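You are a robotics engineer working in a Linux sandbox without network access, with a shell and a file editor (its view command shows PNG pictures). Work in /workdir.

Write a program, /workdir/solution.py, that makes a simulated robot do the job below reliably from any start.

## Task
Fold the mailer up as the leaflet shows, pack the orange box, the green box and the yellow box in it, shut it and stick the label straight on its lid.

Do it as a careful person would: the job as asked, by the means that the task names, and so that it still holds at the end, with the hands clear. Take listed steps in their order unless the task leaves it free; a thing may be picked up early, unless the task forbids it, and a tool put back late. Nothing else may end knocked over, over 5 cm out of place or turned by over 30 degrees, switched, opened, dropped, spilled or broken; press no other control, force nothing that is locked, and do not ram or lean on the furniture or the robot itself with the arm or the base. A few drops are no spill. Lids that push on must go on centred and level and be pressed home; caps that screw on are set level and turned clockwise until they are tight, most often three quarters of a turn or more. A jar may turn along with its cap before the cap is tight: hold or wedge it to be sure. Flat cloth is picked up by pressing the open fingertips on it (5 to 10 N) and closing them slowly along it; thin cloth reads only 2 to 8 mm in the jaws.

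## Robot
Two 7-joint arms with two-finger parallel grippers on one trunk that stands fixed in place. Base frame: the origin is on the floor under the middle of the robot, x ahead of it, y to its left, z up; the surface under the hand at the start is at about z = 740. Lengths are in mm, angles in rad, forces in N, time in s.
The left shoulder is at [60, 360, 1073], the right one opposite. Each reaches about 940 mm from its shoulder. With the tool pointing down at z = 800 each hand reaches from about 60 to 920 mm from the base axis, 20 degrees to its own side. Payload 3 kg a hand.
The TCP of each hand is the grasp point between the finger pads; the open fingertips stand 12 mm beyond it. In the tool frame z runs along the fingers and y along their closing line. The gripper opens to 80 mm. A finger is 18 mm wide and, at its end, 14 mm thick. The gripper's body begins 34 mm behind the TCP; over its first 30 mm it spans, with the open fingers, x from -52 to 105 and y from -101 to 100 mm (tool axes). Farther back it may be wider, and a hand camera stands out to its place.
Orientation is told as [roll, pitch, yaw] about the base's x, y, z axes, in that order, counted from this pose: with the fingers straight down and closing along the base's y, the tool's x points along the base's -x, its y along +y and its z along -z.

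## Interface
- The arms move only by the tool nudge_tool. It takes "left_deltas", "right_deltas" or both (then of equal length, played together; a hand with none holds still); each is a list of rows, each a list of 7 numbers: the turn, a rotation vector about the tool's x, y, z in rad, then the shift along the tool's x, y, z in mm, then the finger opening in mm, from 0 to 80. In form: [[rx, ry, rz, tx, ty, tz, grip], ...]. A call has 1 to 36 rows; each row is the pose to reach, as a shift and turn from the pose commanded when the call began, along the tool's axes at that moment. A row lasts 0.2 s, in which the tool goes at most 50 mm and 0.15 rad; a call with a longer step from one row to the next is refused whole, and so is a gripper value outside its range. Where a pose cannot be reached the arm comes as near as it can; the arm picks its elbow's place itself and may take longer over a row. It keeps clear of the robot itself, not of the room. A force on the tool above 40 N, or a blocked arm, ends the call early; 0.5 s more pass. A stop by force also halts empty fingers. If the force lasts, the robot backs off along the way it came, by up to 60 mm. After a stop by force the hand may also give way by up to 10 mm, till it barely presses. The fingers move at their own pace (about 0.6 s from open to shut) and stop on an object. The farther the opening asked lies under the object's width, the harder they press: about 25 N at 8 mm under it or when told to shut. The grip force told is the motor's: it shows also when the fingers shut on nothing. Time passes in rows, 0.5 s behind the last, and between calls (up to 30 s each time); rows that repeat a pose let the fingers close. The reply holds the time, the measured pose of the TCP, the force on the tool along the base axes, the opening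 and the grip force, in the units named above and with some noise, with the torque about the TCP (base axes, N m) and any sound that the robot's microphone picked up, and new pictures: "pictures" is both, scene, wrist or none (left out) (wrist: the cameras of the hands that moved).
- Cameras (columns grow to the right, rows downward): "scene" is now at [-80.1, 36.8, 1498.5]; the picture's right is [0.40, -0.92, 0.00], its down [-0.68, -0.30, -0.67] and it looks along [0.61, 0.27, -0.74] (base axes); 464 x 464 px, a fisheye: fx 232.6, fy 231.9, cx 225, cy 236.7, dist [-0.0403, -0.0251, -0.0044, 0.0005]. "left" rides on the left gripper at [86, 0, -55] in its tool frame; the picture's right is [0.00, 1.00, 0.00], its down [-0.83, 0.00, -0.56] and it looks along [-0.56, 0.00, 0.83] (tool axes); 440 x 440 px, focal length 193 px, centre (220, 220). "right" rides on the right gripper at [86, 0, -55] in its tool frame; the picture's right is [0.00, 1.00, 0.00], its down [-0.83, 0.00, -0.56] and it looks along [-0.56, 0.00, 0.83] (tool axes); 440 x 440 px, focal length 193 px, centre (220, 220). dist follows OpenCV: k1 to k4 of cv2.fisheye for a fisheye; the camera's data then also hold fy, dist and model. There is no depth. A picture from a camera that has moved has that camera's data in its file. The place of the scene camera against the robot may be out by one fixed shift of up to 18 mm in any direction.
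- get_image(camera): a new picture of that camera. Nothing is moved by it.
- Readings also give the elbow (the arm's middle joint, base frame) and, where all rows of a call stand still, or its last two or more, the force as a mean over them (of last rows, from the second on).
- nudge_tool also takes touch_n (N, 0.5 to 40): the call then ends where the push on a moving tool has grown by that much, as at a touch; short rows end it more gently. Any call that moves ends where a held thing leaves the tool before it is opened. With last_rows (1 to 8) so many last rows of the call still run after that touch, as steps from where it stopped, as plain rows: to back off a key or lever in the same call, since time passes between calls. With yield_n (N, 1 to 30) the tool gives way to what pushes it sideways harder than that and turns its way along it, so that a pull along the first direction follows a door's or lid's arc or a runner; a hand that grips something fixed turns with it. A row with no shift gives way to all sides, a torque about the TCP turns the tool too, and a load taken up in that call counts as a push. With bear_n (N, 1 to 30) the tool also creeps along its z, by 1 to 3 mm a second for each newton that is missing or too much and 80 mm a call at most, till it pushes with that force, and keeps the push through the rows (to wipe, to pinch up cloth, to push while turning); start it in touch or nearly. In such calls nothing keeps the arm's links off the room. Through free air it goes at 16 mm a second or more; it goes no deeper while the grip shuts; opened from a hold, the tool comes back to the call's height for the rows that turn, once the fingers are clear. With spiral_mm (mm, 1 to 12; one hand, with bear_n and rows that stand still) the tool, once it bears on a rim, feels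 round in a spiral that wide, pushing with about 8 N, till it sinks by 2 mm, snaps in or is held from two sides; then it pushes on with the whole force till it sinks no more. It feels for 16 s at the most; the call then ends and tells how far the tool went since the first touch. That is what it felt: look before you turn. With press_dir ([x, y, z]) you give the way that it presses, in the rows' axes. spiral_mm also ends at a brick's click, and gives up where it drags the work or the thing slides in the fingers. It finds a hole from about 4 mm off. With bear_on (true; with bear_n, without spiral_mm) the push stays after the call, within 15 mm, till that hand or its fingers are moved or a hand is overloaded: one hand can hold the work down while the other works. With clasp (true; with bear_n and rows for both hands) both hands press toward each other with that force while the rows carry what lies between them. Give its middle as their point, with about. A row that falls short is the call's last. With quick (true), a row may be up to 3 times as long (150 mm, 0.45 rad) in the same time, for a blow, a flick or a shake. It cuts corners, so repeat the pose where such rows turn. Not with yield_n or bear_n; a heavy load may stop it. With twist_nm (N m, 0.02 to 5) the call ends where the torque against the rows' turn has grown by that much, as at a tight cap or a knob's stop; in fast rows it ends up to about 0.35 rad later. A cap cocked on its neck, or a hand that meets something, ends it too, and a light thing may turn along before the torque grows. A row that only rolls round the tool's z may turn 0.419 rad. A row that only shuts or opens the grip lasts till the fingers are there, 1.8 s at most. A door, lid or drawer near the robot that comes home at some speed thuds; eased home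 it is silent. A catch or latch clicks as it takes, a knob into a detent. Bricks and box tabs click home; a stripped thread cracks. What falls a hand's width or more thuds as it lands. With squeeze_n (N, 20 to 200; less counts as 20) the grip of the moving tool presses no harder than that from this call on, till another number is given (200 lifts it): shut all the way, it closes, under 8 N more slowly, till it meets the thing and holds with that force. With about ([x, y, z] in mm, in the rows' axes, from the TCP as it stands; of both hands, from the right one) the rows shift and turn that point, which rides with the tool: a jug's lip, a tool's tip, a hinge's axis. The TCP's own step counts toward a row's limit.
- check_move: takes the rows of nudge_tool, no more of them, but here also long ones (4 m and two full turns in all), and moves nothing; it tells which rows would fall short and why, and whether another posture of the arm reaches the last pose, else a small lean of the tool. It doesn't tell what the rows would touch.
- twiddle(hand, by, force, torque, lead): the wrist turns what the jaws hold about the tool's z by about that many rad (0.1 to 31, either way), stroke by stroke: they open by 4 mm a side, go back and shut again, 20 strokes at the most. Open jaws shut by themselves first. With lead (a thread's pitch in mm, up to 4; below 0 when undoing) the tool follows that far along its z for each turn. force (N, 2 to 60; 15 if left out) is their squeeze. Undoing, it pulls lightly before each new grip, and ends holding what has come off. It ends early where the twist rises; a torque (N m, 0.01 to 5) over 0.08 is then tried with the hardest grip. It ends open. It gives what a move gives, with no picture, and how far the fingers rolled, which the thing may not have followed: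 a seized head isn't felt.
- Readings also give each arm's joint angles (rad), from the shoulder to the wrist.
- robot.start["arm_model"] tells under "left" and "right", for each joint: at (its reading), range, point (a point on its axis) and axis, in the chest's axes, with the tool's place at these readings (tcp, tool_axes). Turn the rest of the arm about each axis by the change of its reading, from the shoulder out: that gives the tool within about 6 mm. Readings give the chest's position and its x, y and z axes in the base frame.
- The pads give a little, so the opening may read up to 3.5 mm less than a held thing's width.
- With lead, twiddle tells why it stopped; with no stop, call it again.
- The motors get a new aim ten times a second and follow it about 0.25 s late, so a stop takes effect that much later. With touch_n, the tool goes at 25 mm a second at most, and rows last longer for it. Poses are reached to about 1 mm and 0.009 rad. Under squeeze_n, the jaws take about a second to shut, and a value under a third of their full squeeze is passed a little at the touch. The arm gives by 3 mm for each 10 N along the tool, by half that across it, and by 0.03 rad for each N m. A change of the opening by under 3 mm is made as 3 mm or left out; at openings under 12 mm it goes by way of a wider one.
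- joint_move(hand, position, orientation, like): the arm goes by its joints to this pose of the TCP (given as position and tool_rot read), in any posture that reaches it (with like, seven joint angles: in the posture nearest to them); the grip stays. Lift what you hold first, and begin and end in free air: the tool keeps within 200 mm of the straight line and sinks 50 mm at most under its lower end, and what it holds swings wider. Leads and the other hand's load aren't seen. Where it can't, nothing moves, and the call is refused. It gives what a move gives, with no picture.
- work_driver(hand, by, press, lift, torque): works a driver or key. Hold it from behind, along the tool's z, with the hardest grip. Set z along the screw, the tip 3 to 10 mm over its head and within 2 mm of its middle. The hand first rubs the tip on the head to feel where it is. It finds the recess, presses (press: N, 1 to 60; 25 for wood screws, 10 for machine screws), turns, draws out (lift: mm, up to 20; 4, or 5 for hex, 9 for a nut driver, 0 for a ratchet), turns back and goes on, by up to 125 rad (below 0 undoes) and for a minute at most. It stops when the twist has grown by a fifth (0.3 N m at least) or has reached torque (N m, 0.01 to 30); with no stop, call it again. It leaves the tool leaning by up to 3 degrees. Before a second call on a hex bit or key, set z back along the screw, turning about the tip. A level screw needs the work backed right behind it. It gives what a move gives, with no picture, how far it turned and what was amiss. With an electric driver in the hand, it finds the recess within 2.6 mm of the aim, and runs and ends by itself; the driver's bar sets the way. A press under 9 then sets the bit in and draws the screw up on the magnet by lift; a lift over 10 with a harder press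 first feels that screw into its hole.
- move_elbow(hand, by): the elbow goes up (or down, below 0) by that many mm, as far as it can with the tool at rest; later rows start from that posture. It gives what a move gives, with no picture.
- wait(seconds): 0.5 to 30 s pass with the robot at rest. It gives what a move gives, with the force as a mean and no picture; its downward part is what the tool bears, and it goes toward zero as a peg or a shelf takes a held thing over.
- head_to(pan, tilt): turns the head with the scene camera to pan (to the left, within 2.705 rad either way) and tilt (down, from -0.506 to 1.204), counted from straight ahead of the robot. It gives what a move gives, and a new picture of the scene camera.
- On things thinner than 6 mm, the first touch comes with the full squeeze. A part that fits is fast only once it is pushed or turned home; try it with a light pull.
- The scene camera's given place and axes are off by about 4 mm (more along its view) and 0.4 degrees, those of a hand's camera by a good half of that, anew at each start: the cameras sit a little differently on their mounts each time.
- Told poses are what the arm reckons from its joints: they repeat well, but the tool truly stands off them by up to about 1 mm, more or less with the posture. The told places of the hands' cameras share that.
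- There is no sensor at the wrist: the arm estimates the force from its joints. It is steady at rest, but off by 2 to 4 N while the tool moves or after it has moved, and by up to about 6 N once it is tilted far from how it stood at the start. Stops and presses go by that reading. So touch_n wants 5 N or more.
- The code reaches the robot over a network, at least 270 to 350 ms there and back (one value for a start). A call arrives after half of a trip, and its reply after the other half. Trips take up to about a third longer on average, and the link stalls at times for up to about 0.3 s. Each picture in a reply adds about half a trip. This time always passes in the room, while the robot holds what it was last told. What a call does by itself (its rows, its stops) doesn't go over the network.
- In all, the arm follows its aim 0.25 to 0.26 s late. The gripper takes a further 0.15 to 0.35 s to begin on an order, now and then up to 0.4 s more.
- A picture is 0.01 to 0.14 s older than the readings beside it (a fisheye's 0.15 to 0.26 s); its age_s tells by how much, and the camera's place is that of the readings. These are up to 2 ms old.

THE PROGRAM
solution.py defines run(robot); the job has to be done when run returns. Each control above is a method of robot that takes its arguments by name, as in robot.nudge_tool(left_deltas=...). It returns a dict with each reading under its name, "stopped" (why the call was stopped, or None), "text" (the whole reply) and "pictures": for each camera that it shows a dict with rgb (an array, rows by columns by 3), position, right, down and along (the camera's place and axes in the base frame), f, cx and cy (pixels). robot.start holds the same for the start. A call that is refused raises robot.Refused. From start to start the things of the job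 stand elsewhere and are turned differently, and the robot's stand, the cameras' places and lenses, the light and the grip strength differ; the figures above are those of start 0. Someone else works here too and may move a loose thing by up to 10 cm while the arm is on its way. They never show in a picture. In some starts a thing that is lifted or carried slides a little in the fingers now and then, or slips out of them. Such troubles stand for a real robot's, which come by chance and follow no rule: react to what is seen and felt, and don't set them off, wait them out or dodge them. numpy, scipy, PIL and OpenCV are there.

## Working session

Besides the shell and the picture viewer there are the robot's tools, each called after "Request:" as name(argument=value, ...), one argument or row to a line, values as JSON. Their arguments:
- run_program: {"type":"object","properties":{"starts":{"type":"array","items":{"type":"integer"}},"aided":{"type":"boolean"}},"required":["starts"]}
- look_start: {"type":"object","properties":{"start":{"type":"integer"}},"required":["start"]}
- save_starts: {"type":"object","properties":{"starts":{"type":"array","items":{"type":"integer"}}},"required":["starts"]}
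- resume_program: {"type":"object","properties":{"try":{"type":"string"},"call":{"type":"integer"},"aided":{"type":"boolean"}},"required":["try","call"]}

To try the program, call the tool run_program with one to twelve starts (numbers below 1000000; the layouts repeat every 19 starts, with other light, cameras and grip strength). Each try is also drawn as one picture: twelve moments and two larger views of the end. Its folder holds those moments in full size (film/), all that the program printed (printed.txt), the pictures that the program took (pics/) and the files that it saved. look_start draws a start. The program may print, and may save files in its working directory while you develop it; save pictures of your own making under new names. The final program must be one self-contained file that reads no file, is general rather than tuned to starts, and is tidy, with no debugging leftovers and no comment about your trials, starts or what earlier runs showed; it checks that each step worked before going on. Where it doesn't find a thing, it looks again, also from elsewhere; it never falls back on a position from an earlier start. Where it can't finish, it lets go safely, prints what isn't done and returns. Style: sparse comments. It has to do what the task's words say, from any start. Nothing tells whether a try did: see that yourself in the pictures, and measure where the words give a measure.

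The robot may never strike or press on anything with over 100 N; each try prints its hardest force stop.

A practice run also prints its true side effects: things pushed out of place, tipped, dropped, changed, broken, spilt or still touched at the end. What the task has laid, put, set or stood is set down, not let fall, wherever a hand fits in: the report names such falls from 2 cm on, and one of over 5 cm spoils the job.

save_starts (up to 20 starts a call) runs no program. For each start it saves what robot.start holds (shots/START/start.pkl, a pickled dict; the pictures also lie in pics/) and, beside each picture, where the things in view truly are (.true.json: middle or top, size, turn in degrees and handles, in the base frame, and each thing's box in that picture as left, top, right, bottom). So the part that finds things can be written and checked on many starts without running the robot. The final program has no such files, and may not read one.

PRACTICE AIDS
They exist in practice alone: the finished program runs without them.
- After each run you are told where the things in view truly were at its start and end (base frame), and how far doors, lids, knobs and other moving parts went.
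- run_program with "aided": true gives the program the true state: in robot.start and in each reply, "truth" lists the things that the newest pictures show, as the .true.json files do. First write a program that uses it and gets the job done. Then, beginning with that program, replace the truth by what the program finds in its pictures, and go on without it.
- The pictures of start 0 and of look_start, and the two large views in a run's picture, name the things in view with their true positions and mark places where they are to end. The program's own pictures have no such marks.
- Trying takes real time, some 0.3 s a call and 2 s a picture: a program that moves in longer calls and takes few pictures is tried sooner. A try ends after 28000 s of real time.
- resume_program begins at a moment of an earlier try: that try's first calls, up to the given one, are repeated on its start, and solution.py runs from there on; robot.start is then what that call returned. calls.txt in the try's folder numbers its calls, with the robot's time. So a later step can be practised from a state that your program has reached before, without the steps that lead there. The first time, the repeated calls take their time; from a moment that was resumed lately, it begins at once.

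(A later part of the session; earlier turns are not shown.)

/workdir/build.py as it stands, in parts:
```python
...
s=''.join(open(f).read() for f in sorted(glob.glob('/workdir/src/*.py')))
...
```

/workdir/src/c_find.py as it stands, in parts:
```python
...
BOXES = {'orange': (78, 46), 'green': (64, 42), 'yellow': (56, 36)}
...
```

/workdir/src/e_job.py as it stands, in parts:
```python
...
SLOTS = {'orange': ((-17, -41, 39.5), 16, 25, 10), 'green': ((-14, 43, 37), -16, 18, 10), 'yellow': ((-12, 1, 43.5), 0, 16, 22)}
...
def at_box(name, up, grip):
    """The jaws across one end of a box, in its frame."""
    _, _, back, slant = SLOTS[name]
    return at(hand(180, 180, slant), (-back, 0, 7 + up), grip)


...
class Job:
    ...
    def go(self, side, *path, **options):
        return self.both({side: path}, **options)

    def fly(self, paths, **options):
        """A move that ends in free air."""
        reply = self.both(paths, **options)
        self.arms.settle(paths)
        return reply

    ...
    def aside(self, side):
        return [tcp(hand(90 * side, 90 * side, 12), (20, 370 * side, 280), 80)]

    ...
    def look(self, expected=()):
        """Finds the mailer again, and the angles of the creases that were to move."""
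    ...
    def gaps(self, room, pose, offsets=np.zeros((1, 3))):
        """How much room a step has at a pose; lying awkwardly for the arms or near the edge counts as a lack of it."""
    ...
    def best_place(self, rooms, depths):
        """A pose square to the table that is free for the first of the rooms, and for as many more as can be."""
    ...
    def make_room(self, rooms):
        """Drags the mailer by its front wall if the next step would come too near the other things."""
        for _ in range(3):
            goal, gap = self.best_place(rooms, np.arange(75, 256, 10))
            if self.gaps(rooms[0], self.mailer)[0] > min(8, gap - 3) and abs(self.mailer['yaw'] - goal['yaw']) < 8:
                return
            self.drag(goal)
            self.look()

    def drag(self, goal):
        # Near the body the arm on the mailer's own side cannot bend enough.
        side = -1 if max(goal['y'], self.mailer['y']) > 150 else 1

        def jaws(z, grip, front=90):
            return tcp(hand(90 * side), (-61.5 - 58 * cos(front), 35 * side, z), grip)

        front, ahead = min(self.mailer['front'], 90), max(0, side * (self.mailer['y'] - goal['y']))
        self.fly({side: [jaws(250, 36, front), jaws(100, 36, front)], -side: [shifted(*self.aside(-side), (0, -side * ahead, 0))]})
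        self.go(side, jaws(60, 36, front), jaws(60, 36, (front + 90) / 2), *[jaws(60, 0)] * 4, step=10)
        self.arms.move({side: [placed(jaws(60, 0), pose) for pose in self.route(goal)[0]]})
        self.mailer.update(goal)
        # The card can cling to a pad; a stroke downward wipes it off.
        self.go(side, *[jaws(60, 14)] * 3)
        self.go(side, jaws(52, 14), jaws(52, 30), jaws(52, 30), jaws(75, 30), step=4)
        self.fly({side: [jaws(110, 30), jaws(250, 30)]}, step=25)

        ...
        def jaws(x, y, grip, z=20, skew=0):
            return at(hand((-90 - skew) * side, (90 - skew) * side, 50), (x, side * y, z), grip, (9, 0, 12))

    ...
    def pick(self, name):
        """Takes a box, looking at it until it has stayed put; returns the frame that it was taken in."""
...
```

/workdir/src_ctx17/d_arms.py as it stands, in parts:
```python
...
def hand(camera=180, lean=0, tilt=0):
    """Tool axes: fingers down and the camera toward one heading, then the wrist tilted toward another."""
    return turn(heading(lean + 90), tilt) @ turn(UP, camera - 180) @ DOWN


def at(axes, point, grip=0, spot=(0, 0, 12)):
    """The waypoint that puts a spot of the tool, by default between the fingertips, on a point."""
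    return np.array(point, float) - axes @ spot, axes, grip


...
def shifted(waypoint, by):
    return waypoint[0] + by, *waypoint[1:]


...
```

```bash
cd /workdir && python3 - <<'E'
p='src/e_job.py'; s=open(p).read()
def rep(a,b):
    global s
    assert s.count(a)==1,a; s=s.replace(a,b)
rep('''        for _ in range(3):
            goal, gap = self.best_place(rooms, np.arange(75, 256, 10))
            if self.gaps(rooms[0], self.mailer)[0] > min(8, gap - 3) and abs(self.mailer['yaw'] - goal['yaw']) < 8:
''','''        need, skew = (0, 12) if self.mailer['tuck'] > 20 else (8, 8)
        for _ in range(3):
            goal, gap = self.best_place(rooms, np.arange(75, 256, 10))
            if self.gaps(rooms[0], self.mailer)[0] > min(need, gap - 3) and abs(self.mailer['yaw'] - goal['yaw']) < skew:
''')
rep('''        front, ahead = min(self.mailer['front'], 90), max(0, side * (self.mailer['y'] - goal['y']))
        self.fly({side: [jaws(250, 36, front), jaws(100, 36, front)], -side: [shifted(*self.aside(-side), (0, -side * ahead, 0))]})
''','''        def way_in(grip, front=90):
            # A folded tuck flap overhangs the way straight down.
            back = (-55 if self.mailer['tuck'] > 20 else 0, 0, 0)
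            return [shifted(jaws(250, grip, front), back), shifted(jaws(110, grip, front), back), jaws(95, grip, front)]

        front, ahead = min(self.mailer['front'], 90), max(0, side * (self.mailer['y'] - goal['y']))
        self.fly({side: way_in(36, front), -side: [shifted(*self.aside(-side), (0, -side * ahead, 0))]})
''')
rep("self.fly({side: [jaws(110, 30), jaws(250, 30)]}, step=25)","self.fly({side: way_in(30)[::-1]}, step=25)")
open(p,'w').write(s)
E
cat src/d_arms.py; cat x_half.py; sed -n '/== 11/,/== 12/p' runs/131_start126/log.txt | cut -c1-170 | grep -v SEEN
```

```text
# ---- The arms ----
# A waypoint is the TCP's place, the tool's axes and the opening of the jaws.

def hand(camera=180, lean=0, tilt=0):
    """Tool axes: fingers down and the camera toward one heading, then the wrist tilted toward another."""
    return turn(heading(lean + 90), tilt) @ turn(UP, camera - 180) @ DOWN


def at(axes, point, grip=0, spot=(0, 0, 12)):
    """The waypoint that puts a spot of the tool, by default between the fingertips, on a point."""
    return np.array(point, float) - axes @ spot, axes, grip


def tcp(axes, point, grip=0):
    return at(axes, point, grip, (0, 0, 0))


def fingertips(grip):
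    return block((-9, 9), (-grip / 2 - 14, -grip / 2, grip / 2, grip / 2 + 14), [12])


def against(axes, point, grip=0, normal=UP, blend=0.2):
    """The waypoint at which the foremost corners of the fingertips touch a surface at a point."""
    corners = fingertips(grip) @ axes.T
    depth = -corners @ normal
    middle = np.average(corners, 0, np.exp((depth - depth.max()) / blend))
    return np.array(point, float) - middle + normal * (depth.max() + middle @ normal), axes, grip


def placed(waypoint, pose):
    point, axes, grip = waypoint
    return place(point, pose), turn(UP, pose['yaw']) @ axes, grip


def shifted(waypoint, by):
    return waypoint[0] + by, *waypoint[1:]


def lean_and_spin(axes):
    """Tool axes as three numbers that blend without winding the wrist the long way round."""
    axis = np.cross(-UP, axes[:, 2])
    size = np.linalg.norm(axis)
    lean = axis * np.arctan2(size, -axes[2, 2]) / max(size, 1e-12)
    spun = Rotation.from_rotvec(-lean).as_matrix() @ axes @ DOWN
    return np.array([lean[0], lean[1], np.arctan2(spun[1, 0], spun[0, 0])])


def blend(start, end, share):
    a, b, spin = lean_and_spin(start[1]) * (1 - share) + lean_and_spin(end[1]) * share
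    axes = Rotation.from_rotvec([a, b, 0]).as_matrix() @ turn(UP, np.degrees(spin)) @ DOWN
    return start[0] + (end[0] - start[0]) * share, axes, end[2]


class Arms:
    """Moves the hands through waypoints of the base frame and keeps track of what they are told."""

    def __init__(self, robot):
        self.robot, self.reply, self.clicked, self.busy = robot, robot.start, False, 1
        self.aim = {side: (*self.pose(side), min(self.width(side), 80.0)) for side in HANDS}

    def pose(self, side):
        point, angles = (self.reply[HANDS[side] + key] for key in ('_position', '_tool_rot'))
        return np.array(point, float), Rotation.from_euler('xyz', angles).as_matrix() @ DOWN

    def width(self, side):
        return self.reply[HANDS[side] + '_width']

    def squeeze(self, side):
        return self.reply[HANDS[side] + '_grip_force']

    def force(self, side):
        return np.array(self.reply[HANDS[side] + '_ft_force'])

    def joints(self, side):
        return [float(angle) for angle in self.reply[HANDS[side] + '_joint angles']]

    def settle(self, sides=HANDS):
        """Takes the measured poses as the commanded ones, which they are in free air and after a stop."""
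        for side in sides:
            self.aim[side] = (*self.pose(side), self.aim[side][2])

    def rows(self, paths, step, swing):
        rows, last = [], {side: self.aim[side] for side in paths}
        for i in range(max(map(len, paths.values()))):
            goal = {side: path[min(i, len(path) - 1)] for side, path in paths.items()}
            count = 1 + int(max(max(np.linalg.norm(goal[side][0] - last[side][0]) / step,
                                    np.linalg.norm(lean_and_spin(goal[side][1]) - lean_and_spin(last[side][1])) / swing)
                                for side in paths) - 0.001)
            rows += [{side: blend(last[side], goal[side], (j + 1) / count) for side in paths} for j in range(count)]
            last = goal
        return rows

    def move(self, paths, step=45, swing=0.13, carrying=False, pictures=None):
        """Follows a path with one hand or both, by at most step mm and swing rad in a row.

        Unless a load is carried it goes on after one jolt, and after card has slid in the jaws.
        """
        rows, self.busy, jolts = self.rows(paths, step, swing), min(paths), 0
        while rows:
            batch, rows = rows[:36], rows[36:]
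            options = {'pictures': pictures} if pictures and not rows else {}
            for side in paths:
                origin, axes, _ = self.aim[side]
                options[HANDS[side] + '_deltas'] = [
                    [*Rotation.from_matrix(axes.T @ row[side][1]).as_rotvec().tolist(),
                     *((row[side][0] - origin) @ axes).tolist(), float(row[side][2])] for row in batch]
            try:
                self.reply = self.robot.nudge_tool(**options)
            except self.robot.Refused as refusal:
                raise Trouble(str(refusal))
            self.aim.update(batch[-1])
            self.clicked |= 'click' in self.reply['text']
            wanted = dict(self.aim)
            stop = self.reply['stopped'] or 'out of reach' in self.reply['text'] and 'a pose is out of reach'
            if stop:
                self.settle()
                jolted = 'the force on the tool' in stop
                jolts += jolted
                if carrying or jolts > 1 or not (jolted or 'left the tool' in stop):
                    raise Trouble(stop)
                # A stop also takes the push off a holding hand.
                idle = {side: [blend(self.aim[side], wanted[side], 1 - 0.15 * jolted)] for side in HANDS if side not in paths}
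                if idle:
                    self.move(idle, step=2)
                gaps = [sum(np.linalg.norm(row[side][0] - self.aim[side][0]) for side in paths) for row in batch]
                rows = batch[np.argmin(gaps):] + rows
        return self.reply

    def unwind(self, side):
        """Brings an elbow that has swung aside back up; the hand needs plenty of room."""
        name, joints = HANDS[side], self.joints(side)
        like = [joints[0] + joints[2], 0, 0, joints[3], 0, joints[5], joints[6]]
        try:
            self.reply = self.robot.joint_move(hand=name, position=self.reply[name + '_position'],
                                               orientation=self.reply[name + '_tool_rot'], like=like)
        except self.robot.Refused:
            return
        self.settle([side])

    def wait(self, seconds):
        self.reply = self.robot.wait(seconds=seconds)

_steps = Job.steps
def steps(s):
    out = _steps(s); name, step = out[17]
    def again():
        s.mailer.update(x=473.0, y=111.0, yaw=11.0)
        s.look({k: float(a) for k, (a, _) in SHUT.items()})
        step()
    out[17] = name, again
    return out
Job.steps = steps
== 11 pack the orange box call 201
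   ROOM pack now 11 best (486.3,-125.0,0.0) 22
202 t=723 pick:1300  l[4] e=0.0,-0.8,0.8 w=79.8 
203 t=726 box_view:1282  r[7] e=-0.4,-0.2,-0.2 w=79.6 
   BOX orange (578.0,-442.9,114.2) true ([579.0, -443.0, 756.0], 115.0, 0)
   BOX green (500.9,-474.0,108.5) true ([501.0, -474.0, 756.0], 108.0, 0)
   BOX yellow (422.0,-504.5,113.6) true ([423.0, -505.0, 756.0], 114.0, 0)
204 t=729 box_view:1282  r[6] e=0.8,0.4,-0.2 w=61.5 
   BOX orange (578.7,-442.1,115.1) true ([579.0, -443.0, 756.0], 115.0, 0)
205 t=731 box_view:1282  r[3] e=-0.6,-0.7,0.8 w=61.5 
   BOX orange (578.9,-442.5,114.8) true ([579.0, -443.0, 756.0], 115.0, 0)
206 t=736 pick:1310  r[13] e=0.2,0.4,-0.2 w=45.6 g=27 
207 t=738 pack:1333  r[4] e=-0.4,-0.1,-0.7 w=45.6 g=26 
208 t=740 pack:1337  r[17] e=76.7,-71.2,-4.9 w=0.0 STOP stopped in row 10 (right hand): the held thing left the tool; the commanded pose is now th
   WITHDRAW stopped in row 10 (right hand): the held thing left the tool attempt:1495 <lambda>:1529 pack:1337 peek:813 fly:745 both:738 move:583
209 t=744 withdraw:803  r[13] e=0.0,-0.0,0.0 w=0.0 
210 t=747 overview:819  l[8] e=0.1,-0.2,-0.3 w=79.8 r[8] e=0.3,0.1,-0.5 w=79.8 
   PACKED orange False (array([  62., -229.,   12.]), 59.0, 6)
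   ROOM pack now 11 best (486.3,-125.0,0.0) 22
211 t=750 pick:1300  l[4] e=-0.5,0.6,-0.3 w=79.8 
212 t=753 box_view:1282  r[7] e=-0.6,-0.9,-0.1 w=79.8 
   BOX orange (496.9,-358.9,58.4) true ([497.0, -362.0, 752.0], 60.0, 6)
   BOX green (500.7,-473.7,108.4) true ([501.0, -474.0, 756.0], 108.0, 0)
   BOX yellow (422.9,-505.6,114.6) true ([423.0, -505.0, 756.0], 114.0, 0)
213 t=757 choose_grip:1223  r[9] e=-0.0,0.8,0.3 w=61.7 
214 t=759 box_view:1282  r[6] e=-1.2,-0.5,-0.2 w=61.7 
   BOX orange (497.2,-359.4,60.9) true ([497.0, -362.0, 752.0], 60.0, 6)
215 t=761 box_view:1282  r[3] e=0.6,0.5,-0.0 w=61.7 
   BOX orange (498.4,-358.2,59.6) true ([497.0, -362.0, 752.0], 60.0, 6)
216 t=765 pick:1310  r[12] e=0.9,-0.5,2.5 w=46.2 g=27 rF=1,-3,6 
217 t=767 pack:1333  r[4] e=-0.6,-0.3,-10.3 w=0.0 STOP stopped in row 4 (right hand): the held thing left the tool; the commanded pose is now the
   WITHDRAW stopped in row 4 (right hand): the held thing left the tool; attempt:1495 <lambda>:1529 pack:1333 go:741 both:738 move:583
218 t=770 withdraw:803  r[13] e=0.5,-0.2,-0.1 w=0.0 
219 t=773 overview:819  l[7] e=-0.4,-0.3,-0.7 w=79.8 r[7] e=0.0,-0.1,0.2 w=79.6 
   PACKED orange False (array([  59., -231.,   12.]), 60.0, 6)
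   ROOM pack now 11 best (486.3,-130.0,0.0) 22
220 t=776 pick:1300  l[4] e=-0.5,0.4,-0.4 w=79.8 
221 t=779 box_view:1282  r[7] e=0.3,0.1,-0.8 w=79.6 
   BOX orange (493.0,-362.7,58.6) true ([494.0, -365.0, 752.0], 61.0, 6)
   BOX green (501.2,-473.7,108.4) true ([500.0, -474.0, 756.0], 108.0, 0)
   BOX yellow (422.5,-505.0,114.0) true ([422.0, -505.0, 756.0], 114.0, 0)
222 t=783 choose_grip:1223  r[9] e=0.4,0.2,0.5 w=61.5 
223 t=785 box_view:1282  r[6] e=-0.2,0.5,-0.7 w=61.5 
   BOX orange (494.3,-362.2,61.3) true ([494.0, -365.0, 752.0], 61.0, 6)
224 t=787 box_view:1282  r[3] e=-1.0,0.3,0.2 w=61.5 
   BOX orange (495.6,-361.0,60.6) true ([494.0, -365.0, 752.0], 61.0, 6)
225 t=792 pick:1310  r[13] e=1.3,-1.0,2.8 w=46.2 g=27 rF=0,-0,7 
226 t=793 pack:1333  r[4] e=-0.0,0.0,-0.2 w=46.2 g=27 
227 t=796 pack:1337  r[10] e=0.1,-0.8,0.1 w=46.2 g=26 
   SWING orange False
228 t=799 pack:1340  r[8] e=0.3,1.0,-0.2 w=46.2 g=27 
229 t=801 pack:1341  r[7] e=0.7,0.7,0.3 w=46.2 g=27 
230 t=805 pack:1346  r[13] e=-0.6,0.6,-0.3 w=53.1 
231 t=809 overview:819  l[16] e=-0.1,-0.1,0.2 w=79.8 r[16] e=1.3,-0.2,-0.4 w=80.0 
   PACKED orange True (array([  3., -46.,  11.]), -3.0, 0)
== 12 pack the green box call 231
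```

```bash
cd /workdir && cat > x_stand.py <<'E'

_pack = Job.pack
DONE_ = []
def pack(s, name):
    if name not in DONE_:
        DONE_.append(name)
        frame = s.pick(name); base = dict(x=0, y=0, z=0, yaw=0)
        s.go(-1, at_box(name, 180, 0), frame=frame, step=25)
        up = BOXES[name][0] / 2 + SLOTS[name][2] + 749
        ax = hand(90, -90, 90 - SLOTS[name][3])
        s.fly({-1: [at(hand(90, -90, 10), (545, -255, 1000)), at(ax, (545, -255, 960)), at(ax, (545, -255, up + 20))]}, frame=base, step=25)
        s.go(-1, at(ax, (545, -255, up)), frame=base, step=4)
        s.go(-1, *[at(ax, (545, -255, up), 70)] * 5, at(ax, (545, -300, up + 10), 70), at(ax, (545, -320, 980), 70), frame=base, step=20)
        s.look()
    _pack(s, name)
Job.pack = pack
E
python3 build.py from=131_start124:12 stop=14 x=x_stand.py
```

```text
resume 131_start124 call 192 pack the green box
```

Request:
resume_program(
  try="131_start124",
  call=192,
  aided=true,
)

```text
start 124: the program ran to its end; ended at 842 s after 55 calls; force stops 0; side effects: none; picture: runs/133_start124/film.png
truly, at the start (base frame, mm): mailer middle [550.0, 70.0, 741.0], turned -55.0 degrees; orange box middle [550.0, -244.0, 756.0], turned -86.0 degrees; mailer inside top [553.0, 73.0, 743.0], turned -55.0 degrees; green box middle [634.0, -243.0, 756.0], turned -93.0 degrees; yellow box middle [718.0, -242.0, 756.0], turned -87.0 degrees; label middle [663.0, 475.0, 815.0], turned -93.0 degrees; mailer left back ear middle [557.0, 226.0, 741.0], turned to 0.0 degrees (shut 90.0, open 0.0); mailer left lid wing middle [642.0, 276.0, 741.0], turned to 0.0 degrees (shut 90.0, open 0.0); mailer back wall middle [629.0, 127.0, 741.0], turned to -0.0 degrees (shut 90.0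, open 0.0); mailer lid middle [708.0, 183.0, 741.0], turned to -0.0 degrees (shut 90.0, open 0.0); mailer left outer wall middle [471.0, 180.0, 741.0], turned to 0.0 degrees (shut 90.0, open 0.0); mailer left wall top middle [448.0, 213.0, 741.0], turned to 0.0 degrees (shut 90.0, open 0.0); service kit board middle [635.0, -243.0, 744.0], turned -89.0 degrees; mailer left inner wall middle [425.0, 245.0, 741.0], turned to 0.0 degrees (shut 90.0, open 0.0); mailer right front ear middle [542.0, -86.0, 741.0], turned to -0.0 degrees (shut 90.0, open 0.0); mailer tuck flap middle [783.0, 237.0, 741.0], turned to -0.0 degrees (shut 90.0, open 0.0)
truly, at the end (base frame, mm): mailer middle [489.0, 104.0, 741.0], turned -89.0 degrees; orange box middle [494.0, 56.0, 751.0], turned 178.0 degrees; mailer inside top [493.0, 104.0, 743.0], turned -89.0 degrees; green box middle [490.0, 152.0, 751.0], turned 3.0 degrees; yellow box middle [487.0, 103.0, 751.0], turned 0.0 degrees; label middle [663.0, 475.0, 815.0], turned -93.0 degrees; mailer left lid wing middle [548.0, 219.0, 875.0], turned to 1.0 degrees (shut 90.0, open 0.0); mailer right lid wing middle [553.0, -10.0, 875.0], turned to -2.5 degrees (shut 90.0, open 0.0); mailer tuck flap middle [551.0, 105.0, 967.0], turned to -0.8 degrees (shut 90.0, open 0.0); mailer left wall top middle [488.0, 199.0, 815.0], turned to 81.7 degrees (shut 90.0, open 0.0); mailer right wall top middle [491.0, 9.0, 815.0], turned to 89.8 degrees (shut 90.0, open 0.0); mailer lid middle [551.0, 105.0, 874.0], turned to 0.2 degrees (shut 90.0, open 0.0); mailer left outer wall middle [488.0, 202.0, 778.0], turned to 89.7 degrees (shut 90.0, open 0.0); mailer right outer wall middle [491.0, 5.0, 778.0], turned to 89.6 degrees (shut 90.0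, open 0.0); mailer left inner wall middle [488.0, 195.0, 780.0], turned to 97.7 degrees (shut 90.0, open 0.0); mailer right inner wall middle [491.0, 12.0, 779.0], turned to 89.6 degrees (shut 90.0, open 0.0)
truly, parts that move: mailer left back ear turns from 90 (shut) to 0 (open) degrees: 0 at the start, -17.9 to 146.9 on the way, 89.6 at the end; mailer left lid wing turns from 90 (shut) to 0 (open) degrees: 0 at the start, 0 to 5 on the way, 1 at the end; mailer back wall turns from 90 (shut) to 0 (open) degrees: -0 at the start, -0 to 144 on the way, 90 at the end; mailer lid turns from 90 (shut) to 0 (open) degrees: -0 at the start, -0.2 to 9.3 on the way, 0.2 at the end; mailer left outer wall turns from 90 (shut) to 0 (open) degrees: 0 at the start, -0.9 to 90.4 on the way, 89.7 at the end; mailer left wall top turns from 90 (shut) to 0 (open) degrees: 0 at the start, -0.9 to 84.1 on the way, 81.7 at the end; mailer left inner wall turns from 90 (shut) to 0 (open) degrees: 0 at the start, 0 to 133.7 on the way, 97.7 at the end; mailer right front ear turns from 90 (shut) to 0 (open) degrees: -0 at the start, -42.3 to 153.1 on the way, 89.6 at the end
stopped before fold the tuck flap
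```

```bash
cd /workdir && cut -c1-150 runs/133_start124/log.txt | grep -v SEEN | head -90
```

```text
193 t=666 overview:819  l[3] e=0.3,0.5,-0.4 w=79.6 r[3] e=0.0,0.4,0.4 w=80.0 
== 12 pack the green box call 193
   ROOM pack now 22 best (484.6,15.0,0.0) 23
194 t=670 pick:1306  l[4] e=-1.0,0.6,0.1 w=79.6 
195 t=673 box_view:1288  r[9] e=0.8,0.4,-0.3 w=80.0 
   BOX green (632.9,-243.8,86.8) true ([634.0, -243.0, 756.0], -93.0, 0)
   BOX yellow (717.9,-242.3,92.9) true ([718.0, -242.0, 756.0], -87.0, 0)
196 t=675 box_view:1288  r[5] e=-0.4,-0.7,-0.0 w=58.0 
   BOX green (633.3,-243.7,86.7) true ([634.0, -243.0, 756.0], -93.0, 0)
197 t=677 box_view:1288  r[3] e=0.6,-0.0,0.3 w=58.0 
   BOX green (633.5,-242.9,86.9) true ([634.0, -243.0, 756.0], -93.0, 0)
198 t=682 pick:1316  r[13] e=-0.7,0.7,-0.1 w=41.2 g=32 
199 t=684 pack:1692  r[8] e=-0.0,0.7,-0.0 w=41.2 g=32 
200 t=692 pack:1695  r[36] e=0.3,0.8,0.2 w=41.0 g=32 
201 t=694 pack:1695  r[4] e=-0.1,1.4,-0.3 w=41.0 g=31 
202 t=696 pack:1696  r[5] e=0.2,-1.0,0.2 w=41.0 g=32 
203 t=700 pack:1697  r[17] e=-0.0,-0.3,0.3 w=70.1 
204 t=707 overview:819  l[28] e=-0.4,-0.4,0.6 w=79.6 r[28] e=0.8,0.2,0.3 w=80.0 
205 t=710 pick:1306  l[4] e=-0.3,0.0,-0.4 w=79.6 
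206 t=713 box_view:1288  r[9] e=-1.4,-0.9,-0.7 w=80.0 
   BOX green (542.2,-254.4,87.0) true ([544.0, -254.0, 780.0], -91.0, 90)
   BOX yellow (717.8,-242.8,92.1) true ([718.0, -242.0, 756.0], -87.0, 0)
207 t=716 push:1252  r[7] e=0.1,-0.5,0.2 w=0.0 
208 t=720 push:1253  r[14] e=0.5,0.2,0.3 w=0.0 
209 t=722 push:1254  r[4] e=0.4,1.2,0.6 w=0.0 
210 t=724 box_view:1288  r[5] e=0.2,-0.2,-1.1 w=80.0 
   BOX green (542.8,-211.3,90.7) true ([545.0, -211.0, 756.0], 90.0, 0)
   BOX yellow (718.1,-242.0,92.3) true ([718.0, -242.0, 756.0], -87.0, 0)
211 t=727 box_view:1288  r[7] e=-0.3,-0.7,0.7 w=58.0 
   BOX green (543.8,-211.4,90.5) true ([545.0, -211.0, 756.0], 90.0, 0)
212 t=728 box_view:1288  r[3] e=0.1,0.6,-0.1 w=58.0 
   BOX green (543.8,-211.3,89.9) true ([545.0, -211.0, 756.0], 90.0, 0)
213 t=733 pick:1316  r[12] e=-0.3,-0.2,0.4 w=41.2 g=32 
214 t=734 pack:1339  r[4] e=-0.8,0.4,0.3 w=41.2 g=32 
215 t=738 pack:1343  r[14] e=0.0,0.1,0.1 w=41.2 g=32 
   SWING green False
216 t=741 pack:1346  r[10] e=-0.2,0.9,-0.3 w=41.2 g=32 
217 t=744 pack:1347  r[7] e=-0.6,0.4,-0.4 w=41.2 g=32 
218 t=748 pack:1352  r[15] e=0.2,-0.4,-0.8 w=49.2 
219 t=753 overview:819  l[16] e=-0.2,0.4,0.1 w=79.6 r[16] e=-0.5,1.1,0.7 w=80.0 
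220 t=755 overview:822  r[4] e=0.1,0.4,-0.1 w=80.0 
221 t=757 unwind:597  rq=0.4,-0.2,-0.3,2.4,0.2,0.9,-1.6 
   PACKED green True (array([ 2., 49., 11.]), 2.0, 0)
== 13 pack the yellow box call 221
   ROOM pack now 22 best (484.6,25.0,0.0) 23
222 t=762 pick:1306  l[4] e=0.1,-0.8,-0.6 w=79.6 
223 t=764 box_view:1288  r[6] e=-0.0,0.5,0.1 w=80.0 
   BOX yellow (717.8,-242.2,92.4) true ([718.0, -242.0, 756.0], -87.0, 0)
224 t=766 box_view:1288  r[6] e=-0.3,-0.7,0.1 w=52.1 
   BOX yellow (717.3,-243.0,92.7) true ([718.0, -242.0, 756.0], -87.0, 0)
225 t=768 box_view:1288  r[3] e=0.2,0.9,-0.4 w=52.1 
   BOX yellow (717.3,-242.2,92.9) true ([718.0, -242.0, 756.0], -87.0, 0)
226 t=772 pick:1316  r[12] e=-0.5,0.0,-0.0 w=35.3 g=32 
227 t=775 pack:1692  r[8] e=-0.6,0.3,-0.0 w=35.3 g=32 
228 t=783 pack:1695  r[36] e=-0.5,0.8,0.1 w=35.3 g=32 
229 t=784 pack:1695  r[3] e=0.1,0.1,-0.3 w=35.3 g=32 
230 t=786 pack:1696  r[5] e=-0.4,0.3,0.8 w=35.3 g=32 
231 t=791 pack:1697  r[17] e=-0.2,0.5,0.8 w=70.3 
232 t=798 overview:819  l[28] e=-0.2,0.0,0.3 w=79.6 r[28] e=0.4,0.6,0.0 w=80.0 
233 t=801 pick:1306  l[4] e=1.5,-1.4,0.0 w=79.6 
234 t=804 box_view:1288  r[9] e=0.2,-0.2,0.2 w=80.0 
   BOX yellow (541.9,-256.1,87.0) true ([544.0, -255.0, 776.0], -149.0, 90)
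235 t=807 push:1252  r[7] e=-0.1,-0.4,0.2 w=0.0 
236 t=810 push:1253  r[14] e=0.4,0.2,0.1 w=0.0 
237 t=812 push:1254  r[4] e=0.0,-0.3,-0.1 w=0.0 
238 t=814 box_view:1288  r[5] e=0.1,0.3,0.3 w=79.4 
   BOX yellow (543.4,-217.1,89.9) true ([544.0, -217.0, 756.0], 89.0, 0)
239 t=817 box_view:1288  r[7] e=0.3,0.0,-0.5 w=51.5 
   BOX yellow (543.5,-217.0,89.5) true ([544.0, -217.0, 756.0], 89.0, 0)
240 t=818 box_view:1288  r[3] e=-0.0,-0.3,0.9 w=51.5 
   BOX yellow (543.9,-216.8,89.6) true ([544.0, -217.0, 756.0], 89.0, 0)
241 t=823 pick:1316  r[13] e=0.2,0.2,-0.9 w=35.3 g=32 
242 t=824 pack:1339  r[4] e=-0.8,-0.4,-0.9 w=35.3 g=32 
243 t=828 pack:1343  r[14] e=-0.1,0.3,-0.5 w=35.3 g=32 
   SWING yellow False
244 t=831 pack:1346  r[9] e=0.9,-0.2,0.0 w=35.3 g=32 
245 t=833 pack:1347  r[7] e=0.3,-0.2,0.5 w=35.3 g=32 
246 t=837 pack:1352  r[14] e=0.0,0.0,0.1 w=43.3 
247 t=842 overview:819  l[16] e=-0.3,0.4,-0.7 w=79.6 r[16] e=1.2,1.0,0.0 w=80.0 
   PACKED yellow True (array([-2.,  1., 11.]), -1.0, 0)
```

```bash
cd /workdir && cat > x_drag.py <<'E'

_steps = Job.steps
def steps(s):
    out = _steps(s)
    for i, dy in ((16, -16), (17, 14)):
        name, step = out[i]
        def again(step=step, dy=dy):
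            s.look(); s.drag(dict(s.table, x=s.mailer['x'], y=s.mailer['y'] + dy)); s.look(); step()
        out[i] = name, again
    return out
Job.steps = steps
E
python3 build.py from=131_start135:16 x=x_drag.py
```

```text
resume 131_start135 call 264 fold the left wing
```

Request:
resume_program(
  try="131_start135",
  call=264,
  aided=true,
)

```text
start 135: the program ran to its end; ended at 1146 s after 72 calls; force stops 0; side effects: none; picture: runs/134_start135/film.png
truly, at the start (base frame, mm): mailer middle [455.0, -37.0, 741.0], turned -91.0 degrees; orange box middle [673.0, -384.0, 756.0], turned 88.0 degrees; mailer inside top [459.0, -37.0, 743.0], turned -91.0 degrees; green box middle [590.0, -376.0, 756.0], turned 81.0 degrees; yellow box middle [506.0, -368.0, 756.0], turned 87.0 degrees; label middle [618.0, 248.0, 815.0], turned -61.0 degrees; mailer right inner wall middle [452.0, -251.0, 741.0], turned to 0.0 degrees (shut 90.0, open 0.0); mailer right wall top middle [453.0, -212.0, 741.0], turned to 0.0 degrees (shut 90.0, open 0.0); service kit board middle [589.0, -376.0, 744.0], turned 85.0 degrees; mailer left outer wall middle [457.0, 98.0, 741.0], turned to 0.0 degrees (shut 90.0, open 0.0); mailer left back ear middle [554.0, 84.0, 741.0], turned to 0.0 degrees (shut 90.0, open 0.0); mailer back wall middle [553.0, -39.0, 741.0], turned to -0.0 degrees (shut 90.0, open 0.0); mailer right outer wall middle [453.0, -172.0, 741.0], turned to 0.0 degrees (shut 90.0, open 0.0); mailer left wall top middle [458.0, 138.0, 741.0], turned to 0.0 degrees (shut 90.0, open 0.0); mailer right back ear middle [550.0, -161.0, 741.0], turned to 0.0 degrees (shut 90.0, open 0.0); mailer left front ear middle [360.0, 87.0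, 741.0], turned to -0.0 degrees (shut 90.0, open 0.0)
truly, at the end (base frame, mm): label middle [488.0, -52.0, 814.0], turned -90.0 degrees; label feeder middle [641.0, 260.0, 777.0], turned -61.0 degrees; service kit board middle [589.0, -377.0, 744.0], turned 85.0 degrees; mailer right wall top middle [491.0, -149.0, 815.0], turned to 78.5 degrees (shut 90.0, open 0.0); mailer left wall top middle [491.0, 41.0, 815.0], turned to 86.7 degrees (shut 90.0, open 0.0); mailer right outer wall middle [491.0, -152.0, 778.0], turned to 89.7 degrees (shut 90.0, open 0.0); mailer left outer wall middle [491.0, 45.0, 778.0], turned to 89.6 degrees (shut 90.0, open 0.0); mailer right inner wall middle [491.0, -145.0, 780.0], turned to 100.8 degrees (shut 90.0, open 0.0); mailer left lid wing middle [492.0, 33.0, 785.0], turned to 89.4 degrees (shut 90.0, open 0.0); mailer left inner wall middle [491.0, 37.0, 779.0], turned to 92.7 degrees (shut 90.0, open 0.0); mailer lid middle [491.0, -54.0, 812.0], turned to 91.5 degrees (shut 90.0, open 0.0); mailer back wall middle [552.0, -54.0, 778.0], turned to 90.7 degrees (shut 90.0, open 0.0); mailer front wall middle [429.0, -54.0, 778.0], turned to 89.5 degrees (shut 90.0, open 0.0)
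truly, parts that move: mailer right inner wall turns from 90 (shut) to 0 (open) degrees: 0 at the start, 0 to 131 on the way, 100.8 at the end; mailer right wall top turns from 90 (shut) to 0 (open) degrees: 0 at the start, -0.9 to 80.3 on the way, 78.5 at the end; mailer left outer wall turns from 90 (shut) to 0 (open) degrees: 0 at the start, -0.1 to 90.4 on the way, 89.6 at the end; mailer left back ear turns from 90 (shut) to 0 (open) degrees: 0 at the start, -18.8 to 147.8 on the way, 89.9 at the end; mailer back wall turns from 90 (shut) to 0 (open) degrees: -0 at the start, -0 to 144.3 on the way, 90.7 at the end; mailer right outer wall turns from 90 (shut) to 0 (open) degrees: 0 at the start, -2.6 to 90.5 on the way, 89.7 at the end; mailer left wall top turns from 90 (shut) to 0 (open) degrees: 0 at the start, -1 to 90.1 on the way, 86.7 at the end; mailer right back ear turns from 90 (shut) to 0 (open) degrees: 0 at the start, -19.3 to 149.9 on the way, 90 at the end
done
```

```bash
cd /workdir && cut -c1-190 runs/134_start135/log.txt | grep -E "SEEN|drag|==|STOP|WITH|LABEL"; sed -n '/== 8 /,/== 9 /p' runs/131_start125/log.txt | cut -c1-170 | sed -n '12,60p'
```

```text
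== 16 fold the left wing call 264
   SEEN (488.0,-52.5,0.4) true (487.0,-53.0,0.0) tilt 0 ov=0.87 F=91/? B=89/89 tuck=47/49 lFE=85/? lBE=84/? lO=91/90 lT=62/88 lI=105/? rFE=85/? rBE=84/90 rW=93/91 rO=91/90 rT=77/79 rI=110/10
266 t=919 drag:928  l[11] e=-0.4,-0.1,-1.4 w=36.3 r[11] e=-0.3,-0.3,-0.1 w=80.0 
267 t=922 drag:929  l[9] e=-0.2,0.7,0.4 w=2.7 g=38 
268 t=924 drag:930  l[3] e=-0.2,0.9,0.4 w=2.7 g=38 
269 t=926 drag:933  l[3] e=-0.1,1.0,0.4 w=13.7 
270 t=929 drag:934  l[10] e=-0.2,1.2,0.0 w=29.6 
271 t=932 drag:935  l[10] e=-1.2,0.2,0.2 w=29.6 
   SEEN (489.1,-67.8,0.2) true (488.0,-69.0,0.0) tilt 0 ov=0.88 F=91/? B=89/89 tuck=47/49 lFE=85/? lBE=85/? lO=91/90 lT=61/88 lI=105/? rFE=85/? rBE=84/90 rW=93/91 rO=91/90 rT=77/79 rI=111/10
   SEEN (488.9,-68.0,0.1) true (488.0,-68.0,0.0) tilt 0 ov=0.89 F=91/? B=90/? tuck=47/49 lFE=85/? lBE=85/? lW=92/90 lO=91/90 lT=61/87 lI=105/92 rFE=86/? rBE=85/? rW=93/91 rO=92/90 rT=76/79 r
== 17 shut the lid call 282
   SEEN (489.1,-67.7,0.2) true (488.0,-68.0,0.0) tilt 0 ov=0.89 F=91/? B=90/? tuck=47/49 lFE=85/? lBE=85/? lW=91/90 lO=91/90 lT=61/87 lI=105/92 rFE=86/? rBE=84/? rW=93/91 rO=91/90 rT=76/79 r
284 t=982 drag:928  l[11] e=0.5,-0.4,0.1 w=36.3 r[11] e=-0.2,0.0,-0.1 w=79.6 
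285 t=986 drag:929  l[9] e=0.3,-0.5,0.5 w=2.7 g=38 
286 t=987 drag:930  l[3] e=-0.1,0.4,0.2 w=2.7 g=38 
287 t=989 drag:933  l[3] e=-0.0,-0.5,0.3 w=13.7 
288 t=992 drag:934  l[10] e=-0.0,0.4,0.3 w=29.6 
289 t=995 drag:935  l[10] e=-0.2,-0.3,0.0 w=29.6 
   SEEN (489.8,-53.9,0.1) true (489.0,-54.0,0.0) tilt 0 ov=0.90 F=92/? B=90/? tuck=47/49 lFE=85/? lBE=85/? lW=91/90 lO=91/90 lT=61/87 lI=105/92 rFE=86/? rBE=84/? rW=93/91 rO=92/90 rT=76/79 r
   SEEN (490.1,-53.5,-0.0) true None tilt None ov=0.97 F=91/89 B=91/91 lid=86/91 tuck=83/? lFE=85/? lBE=85/? lW=91/89 lO=92/90 lT=60/87 lI=105/93 rFE=85/? rBE=85/? rW=93/91 rO=92/90 rT=76/79
== 18 peel the label call 305
   LABEL (618.0,247.5,28.8) true ([618.0, 248.0, 815.0], -61.0, 0)
   LABEL (618.2,247.0,28.9) true ([618.0, 248.0, 815.0], -61.0, 0)
== 19 stick the label on call 311
== 20 check the parcel call 331
   SEEN (491.5,-52.8,-0.0) true None tilt None ov=0.72 F=90/90 B=91/91 lid=86/92 tuck=82/? lFE=85/? lBE=85/? lW=91/89 lO=92/90 lT=60/87 lI=105/93 rFE=85/? rBE=85/? rW=93/? rO=91/90 rT=75/78 
   LABEL (488.5,-49.7,-2.5) true ([488.0, -52.0, 814.0], -90.0, 2)
117 t=431 drag:922  l[9] e=-0.2,-1.3,0.3 w=36.4 r[9] e=-0.1,-0.2,0.0 w=79.9 
118 t=435 drag:923  l[10] e=0.3,0.5,0.3 w=2.5 g=44 
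119 t=436 drag:924  l[3] e=0.3,0.8,0.2 w=2.5 g=44 
120 t=438 drag:927  l[3] e=0.4,0.9,0.2 w=14.4 
121 t=441 drag:928  l[10] e=-0.3,1.1,-0.5 w=30.6 
122 t=444 drag:929  l[8] e=-0.5,0.8,-0.4 w=30.6 
123 t=446 overview:819  l[7] e=-0.2,0.6,0.9 w=79.9 r[7] e=0.5,0.0,-1.0 w=79.9 
   SEEN (488.1,-4.1,0.2) true (487.0,-4.0,0.0) tilt 0 ov=0.96 F=90/? B=80/78 lFE=91/88 lBE=90/88 rFE=91/89 rBE=88/86 rW=24/25 cpu 0.3
   ROOM left wall now 16 best (487.5,-5.0,0.0) 16
124 t=450 press:763  r[7] e=-1.1,0.1,0.2 w=79.9 
125 t=453 press:764  r[8] e=0.3,0.0,7.1 w=79.9 rF=-4,-1,19 
126 t=454 press:766  r[2] e=0.4,0.0,9.2 w=79.9 rF=-6,-0,25 
127 t=456 lift_flap:1111  l[4] e=-0.1,-0.4,-0.0 w=0.0 rF=-6,-0,26 
128 t=458 skim:788  l[4] e=0.5,-1.0,-0.1 w=0.0 rF=-6,0,26 
129 t=460 skim:789  l[5] e=0.9,0.2,0.1 w=0.0 rF=-6,0,26 
130 t=463 lift_flap:1113  l[13] e=0.3,5.2,0.2 w=0.0 lF=-0,12,2 rF=-4,-3,25 
131 t=467 lift_flap:1114  l[18] e=0.9,3.4,2.1 w=0.0 lF=-4,7,7 rF=-3,-5,24 
132 t=472 lift_flap:1115  l[18] e=-0.1,1.5,-0.0 w=0.0 rF=-3,-5,25 
133 t=477 lift_flap:1116  l[20] e=-0.0,0.5,-0.1 w=0.0 rF=-2,-4,24 
134 t=480 lift_flap:1117  l[9] e=0.3,-0.6,-0.2 w=0.0 rF=-2,-4,25 
135 t=484 crease_wall:1126  l[15] e=0.8,0.5,0.2 w=76.0 rF=-2,-4,24 
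136 t=489 crease_wall:1127  l[23] e=-0.3,-0.5,-0.3 w=2.5 g=44 rF=-2,-4,25 
137 t=493 crease_wall:1131  l[14] e=-0.2,-0.1,-0.1 w=2.5 g=44 rF=-1,-3,24 
138 t=498 crease_wall:1132  l[22] e=0.2,-0.5,-0.7 w=13.7 rF=-1,-3,23 
139 t=500 roll_wall:1149  l[4] e=-0.5,-0.2,-0.1 w=0.0 rF=-2,-2,26 
140 t=508 roll_wall:1150  l[36] e=0.2,0.1,0.8 w=51.5 rF=-0,-1,24 
141 t=510 roll_wall:1150  l[7] e=-0.2,0.3,0.8 w=41.8 rF=-0,-1,24 
142 t=513 roll_wall:1151  l[10] e=0.5,-0.4,0.6 w=41.8 lF=-2,-2,7 rF=-1,-2,25 
143 t=515 roll_wall:1152  l[4] e=-0.2,-1.8,0.2 w=18.4 g=10 STOP stopped in row 4 (left hand): the held thing left the tool; the commanded pose is now the 
144 t=517 roll_wall:1152  r[5] e=2.4,-1.3,9.0 w=79.9 rF=-2,-2,27 
145 t=519 roll_wall:1152  l[2] e=-0.3,-1.8,0.5 w=20.2 rF=-2,-1,27 
146 t=520 latch_wall:1167  r[1] e=0.1,-0.0,3.2 w=79.9 rF=-3,-1,12 
147 t=522 latch_wall:1168  l[6] e=0.5,-1.2,-0.2 w=8.6 g=44 rF=-2,-0,12 
148 t=526 latch_wall:1176  l[11] e=0.5,-3.3,0.5 w=15.5 g=4 lF=0,-9,1 rF=-1,4,13 
149 t=530 pump:1162  l[15] e=1.0,-4.0,11.8 w=13.3 g=44 lF=-7,-3,32 rF=0,4,12 
150 t=533 let_go:784  lF=-7,-3,34 r[5] e=0.7,1.0,-1.1 w=79.9 
151 t=539 latch_wall:1182  lF=-4,-1,30 r[22] e=-0.7,-2.4,-0.3 w=0.0 
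152 t=542 latch_wall:1183  lF=-2,-1,31 r[9] e=1.0,-0.2,-0.4 w=0.0 
153 t=545 pump:1162  l[13] e=2.0,-2.1,11.1 w=15.1 g=9 lF=-5,5,30 
154 t=549 pump:1162  l[14] e=2.0,-2.2,12.2 w=15.1 g=10 lF=-5,4,33 
155 t=553 pump:1162  l[16] e=1.7,-2.4,12.8 w=15.1 g=11 lF=-7,5,36 
156 t=557 pump:1162  l[16] e=1.6,-0.6,12.9 w=15.5 g=12 lF=-6,6,35 
157 t=561 pump:1162  l[17] e=1.8,-2.8,12.9 w=15.1 g=11 lF=-5,6,35 
158 t=565 pump:1162  l[17] e=2.1,-2.2,14.0 w=15.1 g=11 STOP stopped in row 17 (left hand): the force on the tool passed its limit at 40 N (the reading
159 t=567 pump:1162  lF=-3,-0,4 r[1] e=-0.3,0.1,0.2 w=0.0 
160 t=570 pump:1162  l[11] e=1.9,-1.8,14.0 w=15.1 g=11 lF=-4,-0,7 STOP stopped in row 11 (left hand): the force on the tool passed its limit at 40 N (the reading
161 t=572 let_go:784  lF=-2,-1,5 r[5] e=-0.4,0.0,0.2 w=0.0 
162 t=577 press:763  lF=-3,-1,8 r[23] e=0.6,-0.1,0.1 w=79.6 
163 t=580 press:764  lF=-1,-2,5 r[7] e=0.2,-0.4,6.9 w=79.6 rF=-4,-0,21 
```

```bash
cd /workdir; python3 build.py
```

```text
(no output)
```

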